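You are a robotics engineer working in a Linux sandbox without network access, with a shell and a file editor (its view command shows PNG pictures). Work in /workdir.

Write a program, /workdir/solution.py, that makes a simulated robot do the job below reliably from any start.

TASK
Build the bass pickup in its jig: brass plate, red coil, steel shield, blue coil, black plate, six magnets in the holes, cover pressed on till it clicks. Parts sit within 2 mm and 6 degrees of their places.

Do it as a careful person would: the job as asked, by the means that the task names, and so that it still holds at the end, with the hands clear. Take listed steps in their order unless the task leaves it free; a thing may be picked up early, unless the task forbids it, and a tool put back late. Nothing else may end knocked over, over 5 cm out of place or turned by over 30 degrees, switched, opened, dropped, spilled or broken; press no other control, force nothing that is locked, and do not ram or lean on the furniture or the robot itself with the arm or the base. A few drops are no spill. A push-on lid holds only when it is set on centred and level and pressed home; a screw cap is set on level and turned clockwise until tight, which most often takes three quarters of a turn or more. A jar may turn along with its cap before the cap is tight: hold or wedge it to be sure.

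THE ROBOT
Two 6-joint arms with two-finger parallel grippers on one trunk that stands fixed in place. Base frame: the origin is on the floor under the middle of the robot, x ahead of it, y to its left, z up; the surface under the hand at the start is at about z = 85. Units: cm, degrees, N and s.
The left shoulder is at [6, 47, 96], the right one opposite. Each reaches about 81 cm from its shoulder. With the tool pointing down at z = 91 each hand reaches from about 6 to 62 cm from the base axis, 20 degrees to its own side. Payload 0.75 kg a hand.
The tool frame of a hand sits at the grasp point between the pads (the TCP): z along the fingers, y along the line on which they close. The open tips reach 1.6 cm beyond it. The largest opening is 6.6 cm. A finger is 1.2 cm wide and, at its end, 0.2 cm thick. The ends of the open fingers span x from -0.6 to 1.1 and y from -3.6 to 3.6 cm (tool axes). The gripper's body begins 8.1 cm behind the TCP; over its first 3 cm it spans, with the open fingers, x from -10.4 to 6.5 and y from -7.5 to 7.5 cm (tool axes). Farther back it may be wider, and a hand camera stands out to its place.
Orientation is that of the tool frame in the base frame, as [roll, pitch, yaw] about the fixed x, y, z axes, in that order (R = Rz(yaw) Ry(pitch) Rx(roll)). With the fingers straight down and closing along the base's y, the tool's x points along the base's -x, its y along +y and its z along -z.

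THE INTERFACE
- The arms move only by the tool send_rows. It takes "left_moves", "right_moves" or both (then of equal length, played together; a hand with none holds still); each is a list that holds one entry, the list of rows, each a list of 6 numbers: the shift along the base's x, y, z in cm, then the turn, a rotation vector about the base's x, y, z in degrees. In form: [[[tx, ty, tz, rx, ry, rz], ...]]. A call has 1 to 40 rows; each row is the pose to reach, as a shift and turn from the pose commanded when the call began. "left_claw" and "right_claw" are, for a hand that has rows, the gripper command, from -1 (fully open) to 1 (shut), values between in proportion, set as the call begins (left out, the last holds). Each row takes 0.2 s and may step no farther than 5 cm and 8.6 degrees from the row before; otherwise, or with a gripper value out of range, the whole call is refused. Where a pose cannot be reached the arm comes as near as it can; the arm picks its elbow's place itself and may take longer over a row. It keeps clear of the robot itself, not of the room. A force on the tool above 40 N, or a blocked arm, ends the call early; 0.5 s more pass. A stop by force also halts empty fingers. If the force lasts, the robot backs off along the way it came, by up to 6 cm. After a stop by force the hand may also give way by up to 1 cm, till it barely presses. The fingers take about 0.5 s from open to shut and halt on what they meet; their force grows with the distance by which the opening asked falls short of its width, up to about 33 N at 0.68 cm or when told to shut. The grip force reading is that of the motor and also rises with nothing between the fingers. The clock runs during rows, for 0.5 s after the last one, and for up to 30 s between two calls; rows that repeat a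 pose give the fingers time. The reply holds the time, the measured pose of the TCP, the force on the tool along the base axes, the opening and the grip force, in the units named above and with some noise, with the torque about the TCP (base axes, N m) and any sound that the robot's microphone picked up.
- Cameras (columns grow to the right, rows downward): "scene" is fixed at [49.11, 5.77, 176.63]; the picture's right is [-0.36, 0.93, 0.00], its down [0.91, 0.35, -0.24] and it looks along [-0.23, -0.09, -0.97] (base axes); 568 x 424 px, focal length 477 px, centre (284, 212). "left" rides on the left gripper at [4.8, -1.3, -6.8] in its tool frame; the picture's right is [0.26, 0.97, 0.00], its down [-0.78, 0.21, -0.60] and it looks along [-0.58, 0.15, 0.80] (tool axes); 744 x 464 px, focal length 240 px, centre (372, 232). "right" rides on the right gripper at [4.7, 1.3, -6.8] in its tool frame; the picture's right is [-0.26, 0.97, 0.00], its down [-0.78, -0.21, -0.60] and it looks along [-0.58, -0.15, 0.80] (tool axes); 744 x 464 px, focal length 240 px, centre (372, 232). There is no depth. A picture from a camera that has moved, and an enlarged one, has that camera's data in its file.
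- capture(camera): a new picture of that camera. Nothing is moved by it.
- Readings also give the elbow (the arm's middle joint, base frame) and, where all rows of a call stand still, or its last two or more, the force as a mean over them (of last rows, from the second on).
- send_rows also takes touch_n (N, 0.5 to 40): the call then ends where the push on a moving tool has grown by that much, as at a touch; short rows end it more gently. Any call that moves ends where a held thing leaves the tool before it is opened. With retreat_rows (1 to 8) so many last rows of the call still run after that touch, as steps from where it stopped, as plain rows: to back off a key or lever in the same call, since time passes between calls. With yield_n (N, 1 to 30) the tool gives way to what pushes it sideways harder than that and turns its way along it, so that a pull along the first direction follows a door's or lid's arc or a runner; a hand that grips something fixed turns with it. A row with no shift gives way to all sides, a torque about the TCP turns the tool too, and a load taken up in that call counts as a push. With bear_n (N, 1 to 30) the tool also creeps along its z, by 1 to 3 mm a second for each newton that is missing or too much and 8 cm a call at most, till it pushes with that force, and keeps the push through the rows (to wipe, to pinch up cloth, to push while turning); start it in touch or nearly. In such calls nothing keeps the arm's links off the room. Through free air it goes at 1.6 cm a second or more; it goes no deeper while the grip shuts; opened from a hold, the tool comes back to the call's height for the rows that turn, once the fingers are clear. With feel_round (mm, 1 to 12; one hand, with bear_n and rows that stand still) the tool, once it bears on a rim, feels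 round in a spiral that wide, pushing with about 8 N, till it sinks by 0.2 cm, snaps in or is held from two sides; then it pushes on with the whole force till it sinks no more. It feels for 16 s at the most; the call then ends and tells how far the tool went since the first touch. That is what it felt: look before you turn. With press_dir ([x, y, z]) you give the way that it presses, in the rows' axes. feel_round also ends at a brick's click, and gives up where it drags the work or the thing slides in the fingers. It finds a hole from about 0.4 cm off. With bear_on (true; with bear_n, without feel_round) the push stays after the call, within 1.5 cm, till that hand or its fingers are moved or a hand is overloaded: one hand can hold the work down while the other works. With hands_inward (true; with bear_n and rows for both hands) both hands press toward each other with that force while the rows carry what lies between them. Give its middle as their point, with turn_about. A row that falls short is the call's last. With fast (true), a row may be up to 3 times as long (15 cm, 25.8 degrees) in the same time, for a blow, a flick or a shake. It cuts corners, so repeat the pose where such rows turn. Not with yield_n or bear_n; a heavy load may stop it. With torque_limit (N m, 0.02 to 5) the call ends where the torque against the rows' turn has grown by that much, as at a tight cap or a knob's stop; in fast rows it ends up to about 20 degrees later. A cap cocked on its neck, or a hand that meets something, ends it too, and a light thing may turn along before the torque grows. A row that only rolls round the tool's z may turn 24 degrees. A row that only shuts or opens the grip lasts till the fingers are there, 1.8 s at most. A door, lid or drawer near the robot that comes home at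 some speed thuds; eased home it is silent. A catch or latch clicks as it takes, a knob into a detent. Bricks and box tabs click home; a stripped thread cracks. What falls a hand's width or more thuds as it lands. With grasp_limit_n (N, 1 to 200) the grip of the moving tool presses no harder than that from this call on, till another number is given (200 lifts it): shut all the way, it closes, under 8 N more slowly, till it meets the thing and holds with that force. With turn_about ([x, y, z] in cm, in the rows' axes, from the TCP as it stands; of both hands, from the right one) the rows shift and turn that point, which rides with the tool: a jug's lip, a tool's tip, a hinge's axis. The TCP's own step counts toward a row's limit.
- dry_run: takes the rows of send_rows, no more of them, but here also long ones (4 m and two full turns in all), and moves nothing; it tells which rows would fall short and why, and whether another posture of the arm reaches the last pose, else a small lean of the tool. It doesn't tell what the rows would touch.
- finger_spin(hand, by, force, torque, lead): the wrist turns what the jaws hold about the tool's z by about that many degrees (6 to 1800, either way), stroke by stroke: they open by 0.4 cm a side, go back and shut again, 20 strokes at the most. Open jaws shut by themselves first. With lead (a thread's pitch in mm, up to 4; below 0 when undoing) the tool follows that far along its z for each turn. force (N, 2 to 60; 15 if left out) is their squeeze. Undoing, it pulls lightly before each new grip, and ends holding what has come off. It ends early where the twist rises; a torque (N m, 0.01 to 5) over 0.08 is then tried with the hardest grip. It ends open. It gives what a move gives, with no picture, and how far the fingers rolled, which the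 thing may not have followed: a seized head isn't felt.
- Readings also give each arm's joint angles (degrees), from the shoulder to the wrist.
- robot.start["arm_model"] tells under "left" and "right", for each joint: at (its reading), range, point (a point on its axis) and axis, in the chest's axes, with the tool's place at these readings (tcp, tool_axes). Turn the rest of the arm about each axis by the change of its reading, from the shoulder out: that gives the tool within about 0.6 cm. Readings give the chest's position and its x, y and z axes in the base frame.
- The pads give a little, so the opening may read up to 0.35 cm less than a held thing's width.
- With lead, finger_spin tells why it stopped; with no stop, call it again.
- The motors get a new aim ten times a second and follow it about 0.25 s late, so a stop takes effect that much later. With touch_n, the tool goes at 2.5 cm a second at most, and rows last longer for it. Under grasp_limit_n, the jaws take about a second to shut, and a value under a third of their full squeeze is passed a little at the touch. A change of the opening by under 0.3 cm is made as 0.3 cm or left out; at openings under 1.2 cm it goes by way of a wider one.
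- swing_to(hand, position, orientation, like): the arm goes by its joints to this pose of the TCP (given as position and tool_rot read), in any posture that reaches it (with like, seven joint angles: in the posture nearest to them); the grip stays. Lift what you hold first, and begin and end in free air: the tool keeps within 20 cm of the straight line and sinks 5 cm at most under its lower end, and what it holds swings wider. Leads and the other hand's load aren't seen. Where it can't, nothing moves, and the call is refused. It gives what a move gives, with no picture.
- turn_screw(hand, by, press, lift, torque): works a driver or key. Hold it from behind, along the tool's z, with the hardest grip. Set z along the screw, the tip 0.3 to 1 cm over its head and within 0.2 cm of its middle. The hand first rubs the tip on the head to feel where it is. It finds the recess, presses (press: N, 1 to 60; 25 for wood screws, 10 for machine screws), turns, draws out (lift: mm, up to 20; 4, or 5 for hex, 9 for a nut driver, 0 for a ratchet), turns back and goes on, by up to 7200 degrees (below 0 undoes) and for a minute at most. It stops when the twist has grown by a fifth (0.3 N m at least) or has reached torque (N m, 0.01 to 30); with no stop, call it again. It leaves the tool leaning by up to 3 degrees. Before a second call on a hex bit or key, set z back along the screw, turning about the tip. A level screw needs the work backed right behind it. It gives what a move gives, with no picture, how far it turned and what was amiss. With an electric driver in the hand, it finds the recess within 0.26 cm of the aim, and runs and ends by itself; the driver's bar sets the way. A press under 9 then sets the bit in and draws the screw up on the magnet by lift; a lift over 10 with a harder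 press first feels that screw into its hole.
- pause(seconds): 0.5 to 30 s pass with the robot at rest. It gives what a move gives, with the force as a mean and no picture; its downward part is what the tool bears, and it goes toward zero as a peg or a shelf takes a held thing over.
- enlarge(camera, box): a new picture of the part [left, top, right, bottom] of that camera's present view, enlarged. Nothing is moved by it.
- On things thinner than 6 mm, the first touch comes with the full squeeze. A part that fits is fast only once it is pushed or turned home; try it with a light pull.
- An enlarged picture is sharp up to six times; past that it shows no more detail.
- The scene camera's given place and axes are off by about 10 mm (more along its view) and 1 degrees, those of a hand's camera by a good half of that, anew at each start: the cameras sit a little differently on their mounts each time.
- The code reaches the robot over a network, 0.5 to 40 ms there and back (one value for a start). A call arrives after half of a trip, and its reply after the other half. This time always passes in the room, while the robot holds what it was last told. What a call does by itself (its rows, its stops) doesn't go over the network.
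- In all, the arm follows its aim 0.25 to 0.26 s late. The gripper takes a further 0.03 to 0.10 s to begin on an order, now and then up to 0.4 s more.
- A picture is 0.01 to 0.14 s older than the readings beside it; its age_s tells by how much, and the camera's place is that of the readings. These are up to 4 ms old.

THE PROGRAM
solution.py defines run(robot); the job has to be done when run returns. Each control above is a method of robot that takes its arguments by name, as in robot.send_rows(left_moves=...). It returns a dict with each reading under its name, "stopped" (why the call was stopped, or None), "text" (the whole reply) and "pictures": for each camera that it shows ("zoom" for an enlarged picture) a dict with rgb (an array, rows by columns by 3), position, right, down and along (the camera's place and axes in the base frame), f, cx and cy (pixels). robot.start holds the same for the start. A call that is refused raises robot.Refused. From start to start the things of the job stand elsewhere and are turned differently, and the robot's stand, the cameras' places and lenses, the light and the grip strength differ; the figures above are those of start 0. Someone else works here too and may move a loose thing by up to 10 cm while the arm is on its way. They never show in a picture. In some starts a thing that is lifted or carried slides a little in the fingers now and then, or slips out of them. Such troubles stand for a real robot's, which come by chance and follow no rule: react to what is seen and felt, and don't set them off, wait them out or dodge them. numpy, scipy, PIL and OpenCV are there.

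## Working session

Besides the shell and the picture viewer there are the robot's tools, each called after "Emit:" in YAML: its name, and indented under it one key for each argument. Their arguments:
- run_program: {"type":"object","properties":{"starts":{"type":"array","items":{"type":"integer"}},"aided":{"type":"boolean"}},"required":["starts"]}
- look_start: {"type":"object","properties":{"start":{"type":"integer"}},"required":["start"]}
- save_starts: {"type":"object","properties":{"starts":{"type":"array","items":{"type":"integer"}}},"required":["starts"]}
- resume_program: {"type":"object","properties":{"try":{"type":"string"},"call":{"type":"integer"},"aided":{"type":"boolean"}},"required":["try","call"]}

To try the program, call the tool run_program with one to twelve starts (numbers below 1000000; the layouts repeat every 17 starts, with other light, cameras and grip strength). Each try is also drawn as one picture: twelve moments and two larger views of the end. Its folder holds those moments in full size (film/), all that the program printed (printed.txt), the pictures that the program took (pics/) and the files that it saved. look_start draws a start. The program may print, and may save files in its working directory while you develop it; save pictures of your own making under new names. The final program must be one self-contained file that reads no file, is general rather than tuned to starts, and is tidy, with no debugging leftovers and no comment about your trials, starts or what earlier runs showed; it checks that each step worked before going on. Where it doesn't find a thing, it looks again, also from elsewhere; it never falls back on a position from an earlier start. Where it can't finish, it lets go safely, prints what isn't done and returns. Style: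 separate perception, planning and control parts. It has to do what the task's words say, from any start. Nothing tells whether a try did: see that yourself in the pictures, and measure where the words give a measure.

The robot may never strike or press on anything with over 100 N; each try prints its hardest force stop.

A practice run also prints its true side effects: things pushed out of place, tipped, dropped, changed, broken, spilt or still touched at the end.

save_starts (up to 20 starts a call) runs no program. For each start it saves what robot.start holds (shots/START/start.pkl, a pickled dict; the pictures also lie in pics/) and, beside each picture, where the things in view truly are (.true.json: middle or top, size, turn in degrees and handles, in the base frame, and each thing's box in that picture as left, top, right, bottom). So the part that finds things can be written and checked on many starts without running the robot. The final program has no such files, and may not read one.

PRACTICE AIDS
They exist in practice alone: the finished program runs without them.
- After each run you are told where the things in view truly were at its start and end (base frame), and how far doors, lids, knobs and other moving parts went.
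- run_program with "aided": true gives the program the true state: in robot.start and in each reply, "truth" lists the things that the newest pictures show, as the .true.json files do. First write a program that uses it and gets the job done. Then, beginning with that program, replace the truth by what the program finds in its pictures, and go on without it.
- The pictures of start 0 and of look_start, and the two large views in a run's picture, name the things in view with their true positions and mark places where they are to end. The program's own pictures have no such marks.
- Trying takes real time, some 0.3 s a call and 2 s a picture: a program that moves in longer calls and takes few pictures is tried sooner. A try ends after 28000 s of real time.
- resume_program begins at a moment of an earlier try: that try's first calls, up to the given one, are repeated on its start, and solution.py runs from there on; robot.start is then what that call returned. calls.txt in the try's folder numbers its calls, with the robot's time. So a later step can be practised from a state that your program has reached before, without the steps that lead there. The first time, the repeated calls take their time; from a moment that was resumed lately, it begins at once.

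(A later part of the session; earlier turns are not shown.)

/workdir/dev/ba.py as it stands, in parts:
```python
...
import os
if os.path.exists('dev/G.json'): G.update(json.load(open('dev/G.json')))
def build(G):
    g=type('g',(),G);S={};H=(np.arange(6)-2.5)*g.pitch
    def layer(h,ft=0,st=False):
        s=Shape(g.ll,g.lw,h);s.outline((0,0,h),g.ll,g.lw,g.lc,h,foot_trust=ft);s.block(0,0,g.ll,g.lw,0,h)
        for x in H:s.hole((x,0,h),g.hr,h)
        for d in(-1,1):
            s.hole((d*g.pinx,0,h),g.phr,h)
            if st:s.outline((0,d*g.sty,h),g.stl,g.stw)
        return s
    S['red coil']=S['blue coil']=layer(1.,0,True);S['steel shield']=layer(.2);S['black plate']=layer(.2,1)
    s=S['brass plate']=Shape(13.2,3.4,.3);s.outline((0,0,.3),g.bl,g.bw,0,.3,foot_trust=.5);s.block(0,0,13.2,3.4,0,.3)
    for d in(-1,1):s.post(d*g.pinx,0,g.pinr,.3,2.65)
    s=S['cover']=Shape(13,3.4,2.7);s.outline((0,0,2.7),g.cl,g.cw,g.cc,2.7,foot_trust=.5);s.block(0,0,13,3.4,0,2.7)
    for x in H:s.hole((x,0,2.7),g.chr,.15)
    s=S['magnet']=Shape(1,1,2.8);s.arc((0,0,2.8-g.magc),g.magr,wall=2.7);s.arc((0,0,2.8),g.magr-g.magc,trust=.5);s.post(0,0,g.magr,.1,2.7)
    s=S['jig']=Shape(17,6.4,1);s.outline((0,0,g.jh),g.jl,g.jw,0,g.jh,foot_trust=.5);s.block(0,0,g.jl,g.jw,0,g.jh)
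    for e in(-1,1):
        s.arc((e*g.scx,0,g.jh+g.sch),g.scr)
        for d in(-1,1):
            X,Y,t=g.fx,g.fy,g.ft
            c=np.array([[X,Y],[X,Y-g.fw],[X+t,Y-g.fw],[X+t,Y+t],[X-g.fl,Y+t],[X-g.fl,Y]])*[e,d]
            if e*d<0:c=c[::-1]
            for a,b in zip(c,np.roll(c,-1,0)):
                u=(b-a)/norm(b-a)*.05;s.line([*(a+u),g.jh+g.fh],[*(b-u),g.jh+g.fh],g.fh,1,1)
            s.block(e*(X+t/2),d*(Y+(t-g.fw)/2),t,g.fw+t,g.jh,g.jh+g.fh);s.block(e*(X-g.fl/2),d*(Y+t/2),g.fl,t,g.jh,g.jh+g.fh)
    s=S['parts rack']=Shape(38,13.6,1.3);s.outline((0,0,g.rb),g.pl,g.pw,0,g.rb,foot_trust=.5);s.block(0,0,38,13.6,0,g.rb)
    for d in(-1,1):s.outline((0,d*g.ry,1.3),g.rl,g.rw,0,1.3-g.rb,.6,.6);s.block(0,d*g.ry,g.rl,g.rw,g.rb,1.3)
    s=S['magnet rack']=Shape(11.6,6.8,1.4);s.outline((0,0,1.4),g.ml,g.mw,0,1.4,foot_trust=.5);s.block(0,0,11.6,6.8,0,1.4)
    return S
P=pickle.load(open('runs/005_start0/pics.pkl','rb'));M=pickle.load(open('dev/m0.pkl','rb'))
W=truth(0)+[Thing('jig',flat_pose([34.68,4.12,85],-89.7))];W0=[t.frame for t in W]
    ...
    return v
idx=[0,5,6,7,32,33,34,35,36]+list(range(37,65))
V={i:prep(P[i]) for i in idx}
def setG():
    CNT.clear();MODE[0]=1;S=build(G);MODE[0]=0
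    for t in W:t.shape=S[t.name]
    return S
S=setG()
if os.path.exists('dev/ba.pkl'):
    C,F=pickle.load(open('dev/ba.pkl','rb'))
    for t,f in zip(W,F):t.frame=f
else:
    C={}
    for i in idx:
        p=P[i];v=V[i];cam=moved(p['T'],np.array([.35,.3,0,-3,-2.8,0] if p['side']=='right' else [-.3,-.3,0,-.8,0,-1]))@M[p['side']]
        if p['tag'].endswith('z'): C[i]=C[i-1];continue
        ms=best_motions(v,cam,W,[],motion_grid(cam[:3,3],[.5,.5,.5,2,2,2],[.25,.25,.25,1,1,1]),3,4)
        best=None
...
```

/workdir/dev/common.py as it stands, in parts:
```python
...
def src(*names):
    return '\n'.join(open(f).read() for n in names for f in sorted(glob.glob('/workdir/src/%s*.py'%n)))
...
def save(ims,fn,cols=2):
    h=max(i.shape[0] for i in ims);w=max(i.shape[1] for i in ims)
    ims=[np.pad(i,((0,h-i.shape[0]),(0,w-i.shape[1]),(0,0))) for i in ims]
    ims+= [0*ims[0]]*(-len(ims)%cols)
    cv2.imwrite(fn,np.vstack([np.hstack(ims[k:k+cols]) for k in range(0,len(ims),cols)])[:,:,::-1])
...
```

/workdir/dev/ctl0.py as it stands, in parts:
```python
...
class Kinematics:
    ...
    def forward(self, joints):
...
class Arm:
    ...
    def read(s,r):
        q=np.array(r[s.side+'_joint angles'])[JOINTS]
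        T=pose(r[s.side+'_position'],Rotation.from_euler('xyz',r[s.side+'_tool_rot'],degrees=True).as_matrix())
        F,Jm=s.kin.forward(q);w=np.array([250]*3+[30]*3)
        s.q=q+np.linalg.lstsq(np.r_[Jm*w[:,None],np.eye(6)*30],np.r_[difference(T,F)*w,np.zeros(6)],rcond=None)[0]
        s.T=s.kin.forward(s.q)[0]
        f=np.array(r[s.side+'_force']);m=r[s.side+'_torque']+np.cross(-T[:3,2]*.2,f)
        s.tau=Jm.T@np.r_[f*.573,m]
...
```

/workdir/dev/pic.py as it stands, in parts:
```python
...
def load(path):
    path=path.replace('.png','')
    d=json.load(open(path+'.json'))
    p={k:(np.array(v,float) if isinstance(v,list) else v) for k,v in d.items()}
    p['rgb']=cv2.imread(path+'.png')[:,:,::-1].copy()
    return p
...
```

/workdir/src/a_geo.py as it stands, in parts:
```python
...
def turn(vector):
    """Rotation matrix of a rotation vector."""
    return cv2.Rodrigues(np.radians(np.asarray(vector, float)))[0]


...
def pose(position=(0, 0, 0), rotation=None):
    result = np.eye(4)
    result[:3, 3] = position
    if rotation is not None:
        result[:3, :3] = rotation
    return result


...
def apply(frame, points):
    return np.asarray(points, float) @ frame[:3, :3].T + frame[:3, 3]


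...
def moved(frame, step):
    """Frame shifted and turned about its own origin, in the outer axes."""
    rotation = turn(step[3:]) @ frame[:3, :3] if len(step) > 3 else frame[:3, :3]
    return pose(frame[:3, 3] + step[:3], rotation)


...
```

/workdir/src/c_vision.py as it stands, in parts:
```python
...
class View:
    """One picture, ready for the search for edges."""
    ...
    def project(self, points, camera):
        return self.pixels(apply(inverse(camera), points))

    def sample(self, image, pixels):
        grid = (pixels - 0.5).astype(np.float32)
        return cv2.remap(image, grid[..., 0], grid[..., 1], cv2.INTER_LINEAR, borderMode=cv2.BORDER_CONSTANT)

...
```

View /workdir/dev/a.png

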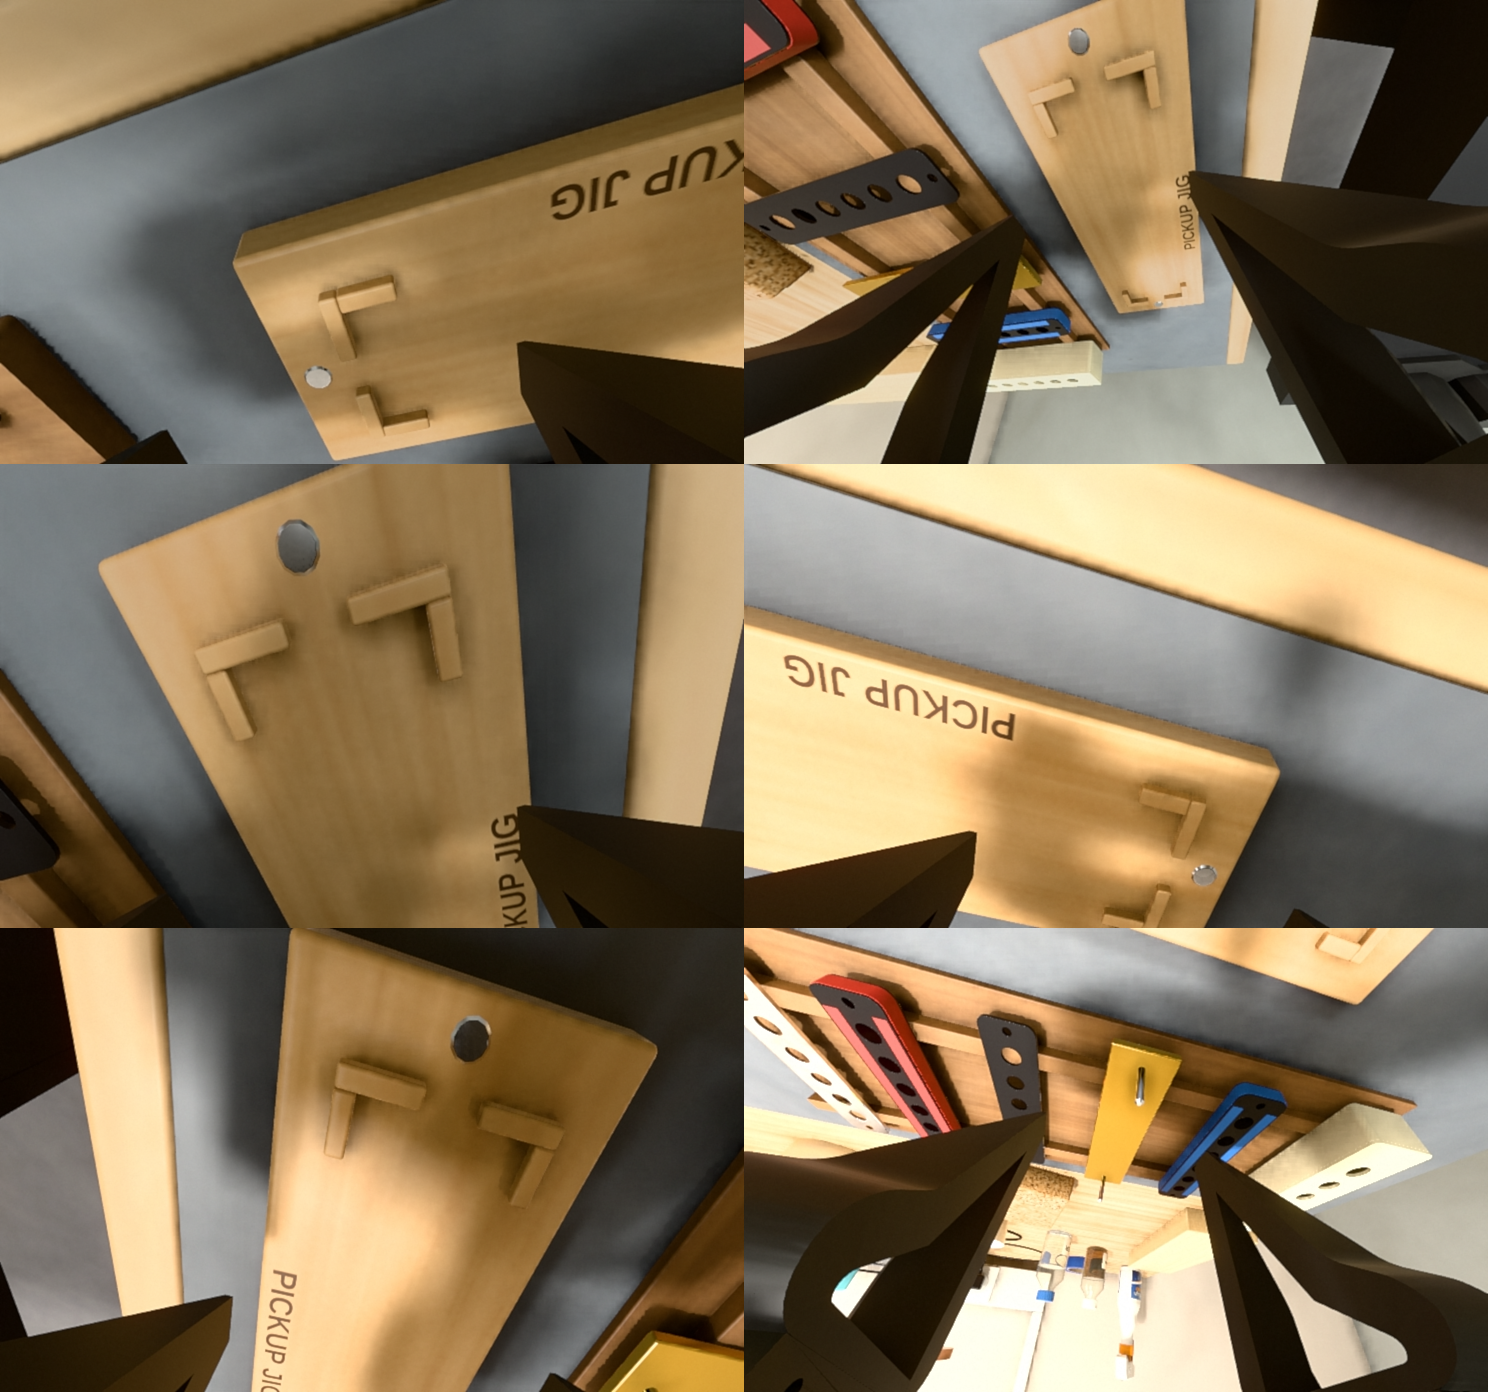

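View /workdir/dev/b.png

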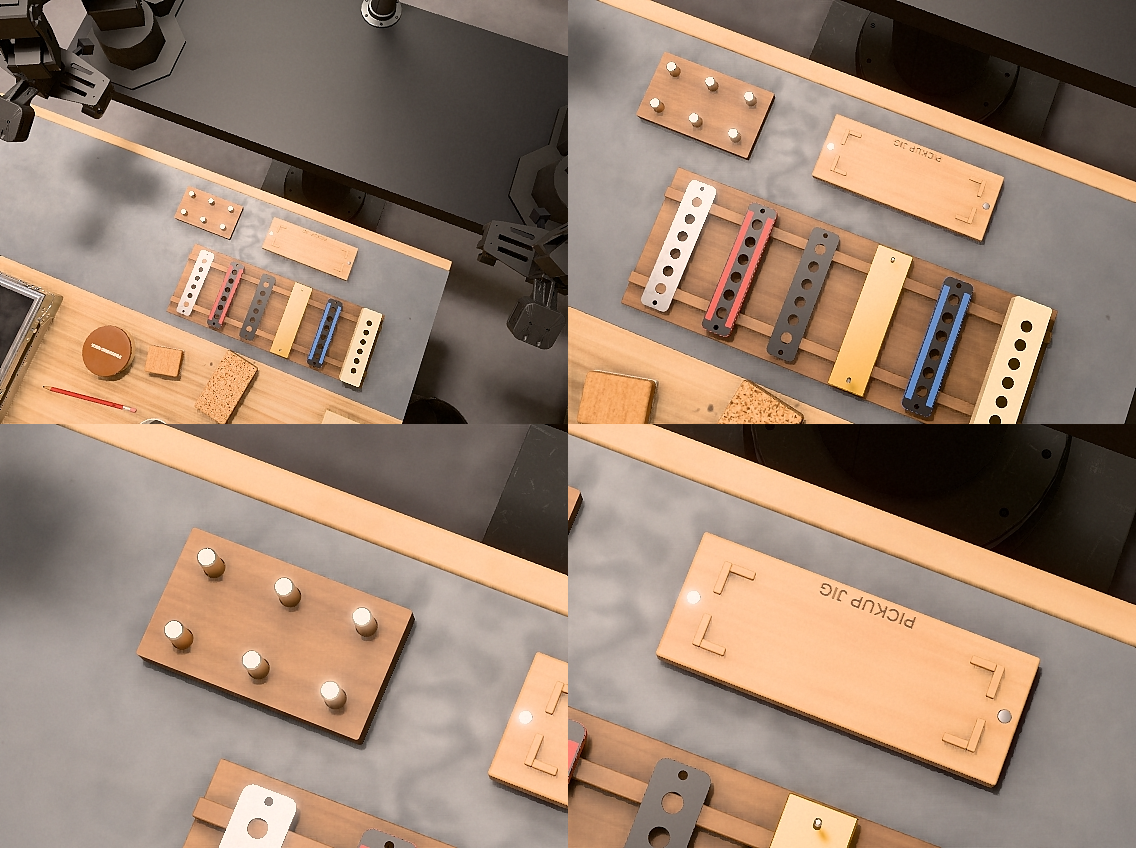

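```bash
cd /workdir && python - <<'E'
import json
G=json.load(open('dev/G.json'));G.update(fx=6.7,fy=1.8,ft=.4,fh=.25,fl=1.2,fw=1.2,jh=1.2);json.dump(G,open('dev/G.json','w'))
s=open('dev/ba.py').read()
s=s.replace("P=pickle.load(open('runs/005_start0/pics.pkl','rb'));","P=pickle.load(open('runs/005_start0/pics.pkl','rb'))+pickle.load(open('runs/008_start0/pics.pkl','rb'));")
s=s.replace("idx=[0,5,6,7,32,33,34,35,36]+list(range(37,65))","idx=list(range(37,62))+list(range(79,103))")
s=s.replace("if os.path.exists('dev/ba.pkl'):","C={}\nif os.path.exists('dev/ba.pkl'):").replace("else:\n    C={}\n    for i in idx:\n","if 1:\n    for i in idx:\n        if i in C: continue\n")
s=s.replace("cam=moved(p['T'],np.array([.35,.3,0,-3,-2.8,0] if p['side']=='right' else [-.3,-.3,0,-.8,0,-1]))@M[p['side']]","x=np.array(XX[p['side']]);cam=moved(KK[p['side']].forward(p['q']+x[:6])[0],x[6:9])@pose(x[9:12],turn(x[12:15]))@M[p['side']]")
s=s.replace("S=setG()\nC={}","""S=setG()
exec(open('dev/ctl0.py').read());d=pickle.load(open('shots/0/start.pkl','rb'));KK={s:Kinematics(d['arm_model'][s],np.array(d['chest position'])) for s in('left','right')}
XX=dict(right=[1.16,0.9,-0.68,-5.14,0.74,3.06,-0.19,0.51,0.07,0.13,-0.01,0.04,0.01,0.26,0.04],left=[-0.14,0.42,-0.53,0.05,-0.94,-1.1,-0.71,0.02,-0.05,0.03,0.01,-0.05,0.13,0.28,0.02])
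C={}""")
s=s.replace("for i in idx:\n    p=P[i];d=difference","for i in []:\n    p=P[i];d=difference")
open('dev/ba.py','w').write(s)
E
SEL=86,96,82,101 python dev/ba.py 3 2.5 2 2 1.5 1.5
cat > dev/rect.py <<'E'
exec(open('dev/common.py').read());exec(src('a','b','c'))
P=pickle.load(open('runs/005_start0/pics.pkl','rb'))+pickle.load(open('runs/008_start0/pics.pkl','rb'));C,F=pickle.load(open('dev/ba.pkl','rb'))
ims=[]
for i,e in((86,1),(96,-1),(82,1),(94,-1)):
    v=View(P[i]);X,Y=np.meshgrid(e*(4.5+np.arange(450)/100),-3.5+np.arange(700)/100,indexing='ij')
    im=v.sample(v.rgb,v.project(apply(F[-1],np.dstack([X,Y,0*X+1.45])),C[i])).copy()
    for x in(5.5,6.7,7.1):im[int((x-4.5)*100),::4]=(0,0,255)
    for y in(-2.2,-1.8,-.6,.6,1.8,2.2):im[::4,int((y+3.5)*100)]=(0,0,255)
    ims.append(im)
save(ims,'dev/b.png')
E
python dev/rect.py
```

```text
79 0.77 [ 0.32  0.19 -0.35 -3.22 -3.86 -1.28]
81 0.68 [ 0.31  0.29 -0.17 -2.55 -3.76 -0.6 ]
83 0.83 [ 0.35 -0.   -0.61 -3.78 -3.92 -1.11]
85 0.78 [ 0.24  0.03 -0.68 -3.83 -3.52 -1.03]
87 0.77 [ 0.22  0.17 -0.39 -3.1  -3.33 -0.84]
89 0.81 [-0.41 -0.26 -0.17 -1.3  -0.54 -1.13]
91 0.77 [-0.38 -0.34 -0.12 -0.66 -0.35 -0.97]
93 0.76 [-0.25 -0.24 -0.09 -0.92 -0.46 -1.08]
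95 0.67 [-0.24 -0.25 -0.05 -0.9  -0.78 -0.92]
97 0.75 [-0.36 -0.29 -0.05 -0.84 -0.52 -1.14]
99 0.83 [-0.32 -0.3  -0.04 -0.8  -0.3  -1.25]
101 0.80 [-0.38 -0.34 -0.06 -0.68 -0.19 -1.35]
3.0 0.7553866243729599
2.5 0.7822955512836096
2.0 0.7854013803635135
2.0 0.7862108786353948
1.5 0.7866734251989902
1.5 0.7839796743468436
{'pitch': 1.7, 'pinx': 5.596, 'pinr': 0.179, 'magr': 0.476, 'magc': 0.085, 'll': 12.214, 'lw': 2.688, 'lc': 0.545, 'hr': 0.492, 'phr': 0.214, 'sty': 0.971, 'stl': 10.413, 'stw': 0.583, 'bl': 13.127, 'bw': 3.416, 'cl': 13.039, 'cw': 3.39, 'cc': 0.323, 'chr': 0.518, 'jl': 17.026, 'jw': 6.396, 'jh': 1.267, 'scx': 7.824, 'scr': 0.334, 'sch': 0.072, 'fx': 6.708, 'fy': 1.799, 'ft': 0.378, 'fh': 0.253, 'fl': 1.244, 'fw': 1.202, 'rb': 0.51, 'ry': 4.184, 'rw': 0.978, 'rl': 37.9, 'ml': 11.617, 'mw': 6.798, 'pl': 37.892, 'pw': 13.556}
brass plate [48.12  5.51] 0.67 [ 0.02  0.01 -0.33]
red coil [48.23 -7.31] 0.52 [ 0.03 -0.01 -0.48]
steel shield [ 48.29 -13.5 ] 0.42 [-0.01  0.   -0.58]
blue coil [48.06 11.9 ] 0.60 [-0.04  0.   -0.4 ]
black plate [48.18 -1.11] 0.60 [-0.02 -0.01 -0.4 ]
magnet [ 33.21 -12.6 ] -90.00 [ 0.01 -0.   -0.  ]
magnet [ 33.2 -16.6] -90.00 [ 0.  0. -0.]
magnet [ 33.2 -20.6] -90.00 [-0. -0.  0.]
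magnet [ 37.  -12.6] -90.00 [ 0. -0.  0.]
magnet [ 37.  -16.6] -90.00 [ 0. -0. -0.]
magnet [ 37.  -20.6] -90.00 [-0. -0.  0.]
cover [48.01 18.5 ] 0.60 [ 0.01  0.   -0.4 ]
magnet rack [ 35.09 -16.59] -90.06 [-0.01  0.01 -0.06]
parts rack [48.11  2.31] -89.47 [ 0.01  0.01 -0.47]
jig [34.62  4.  ] -90.00 [-0.06 -0.12 -0.3 ]
```

View /workdir/dev/b.png

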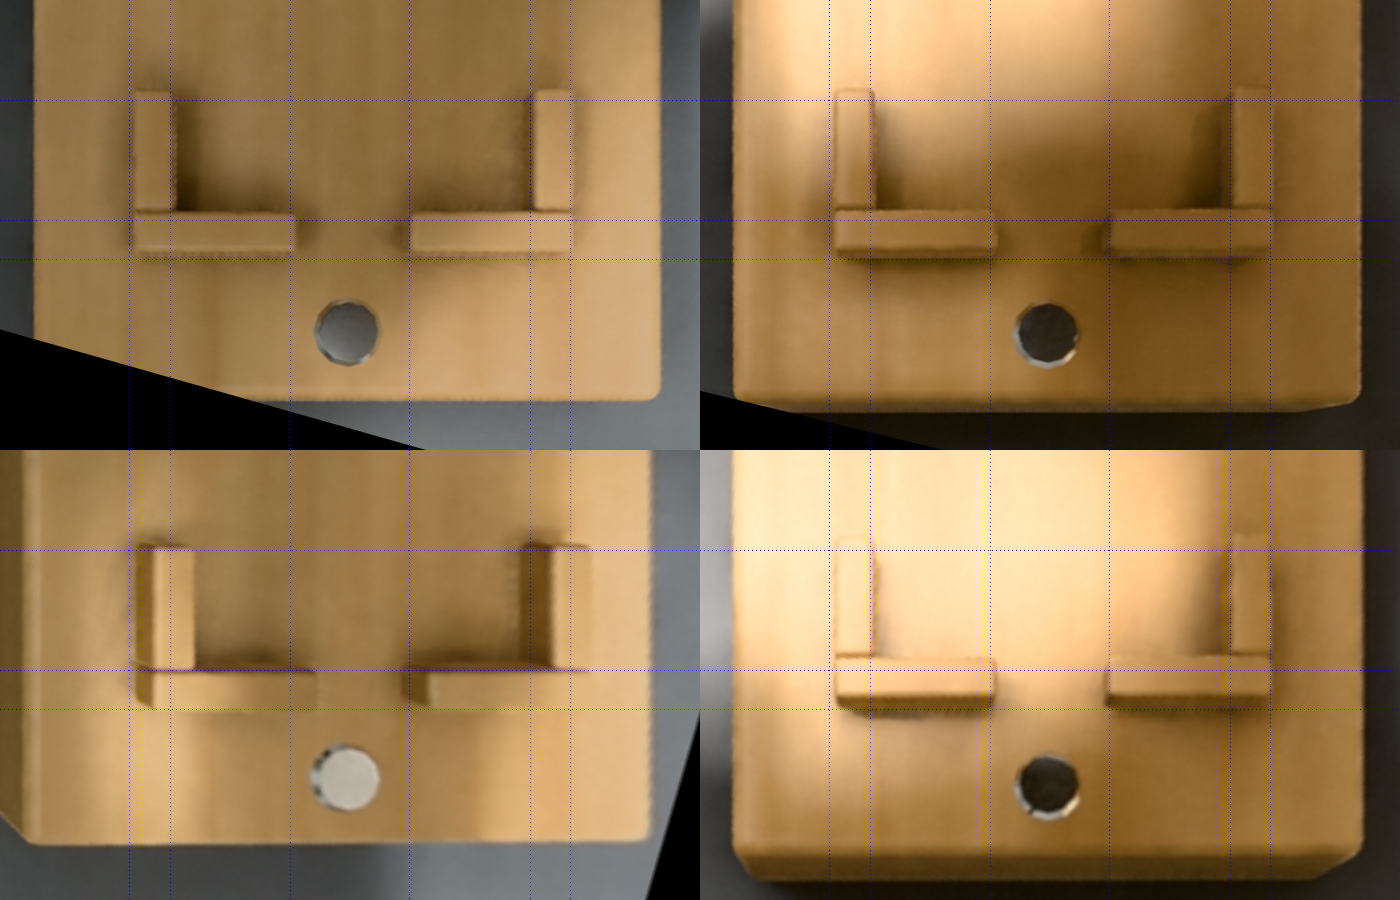

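View /workdir/dev/a.png

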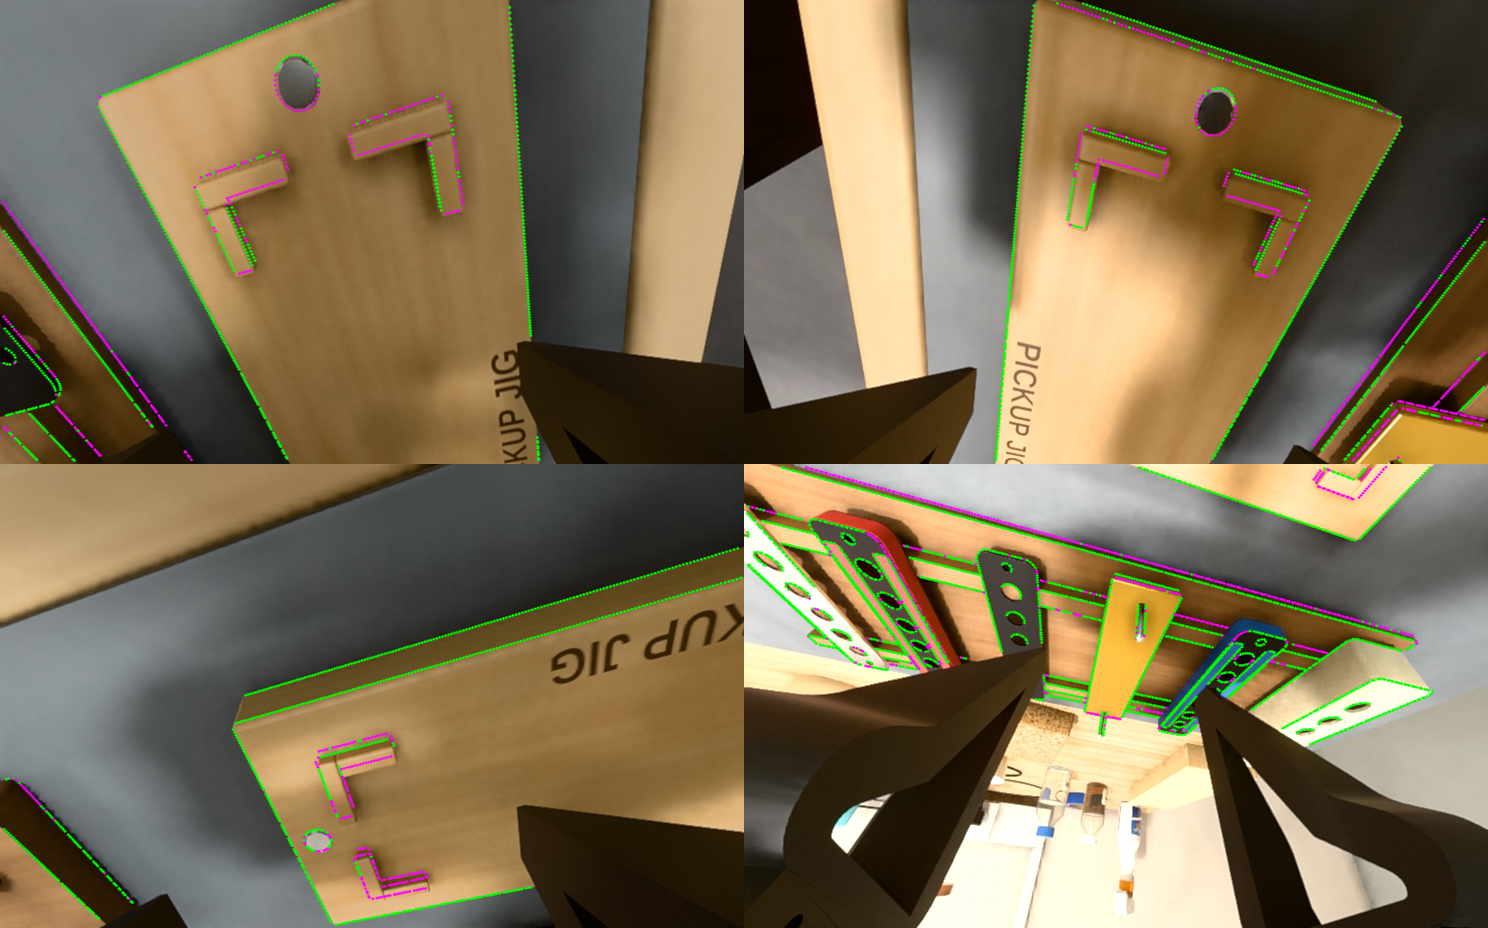

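```bash
cd /workdir && python - <<'E'
import json
G=json.load(open('dev/G.json'));G.update(fx=6.68,fy=1.76,ft=.4,fh=.42,fl=1.2,fw=1.2,mat=.1,mat2=.1,mat3=.1,bc=0.0);json.dump(G,open('dev/G.json','w'))
s=open('dev/ba.py').read()
s=s.replace("g.jl,g.jw,0,g.jh,foot","g.jl,g.jw,0,g.jh-g.mat,foot").replace("g.pl,g.pw,0,g.rb,foot","g.pl,g.pw,0,g.rb-g.mat2,foot").replace("g.ml,g.mw,0,1.4,foot","g.ml,g.mw,0,1.4-g.mat3,foot")
open('dev/ba.py','w').write(s)
E
SEL=86,96,82,102 python dev/ba.py 3 2.5 2 2 2 1.5 1.5 | head -9
```

```text
3.0 0.7903092500634086
2.5 0.8193919822473962
2.0 0.8289957616100959
2.0 0.8286331601191333
2.0 0.8285458383126169
1.5 0.8290597158458216
1.5 0.8255140578221444
{'pitch': 1.7, 'pinx': 5.594, 'pinr': 0.178, 'magr': 0.476, 'magc': 0.085, 'll': 12.19, 'lw': 2.688, 'lc': 0.53, 'hr': 0.491, 'phr': 0.214, 'sty': 0.972, 'stl': 10.414, 'stw': 0.583, 'bl': 13.111, 'bw': 3.414, 'cl': 13.035, 'cw': 3.391, 'cc': 0.325, 'chr': 0.517, 'jl': 17.003, 'jw': 6.379, 'jh': 1.356, 'scx': 7.817, 'scr': 0.333, 'sch': 0.06, 'fx': 6.659, 'fy': 1.752, 'ft': 0.371, 'fh': 0.432, 'fl': 1.188, 'fw': 1.195, 'rb': 0.518, 'ry': 4.182, 'rw': 0.978, 'rl': 37.897, 'ml': 11.613, 'mw': 6.798, 'pl': 37.878, 'pw': 13.557, 'mat': 0.154, 'mat2': 0.108, 'mat3': 0.032, 'bc': 0.0}
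brass plate [48.11  5.51] 0.68 [ 0.01  0.01 -0.32]
```

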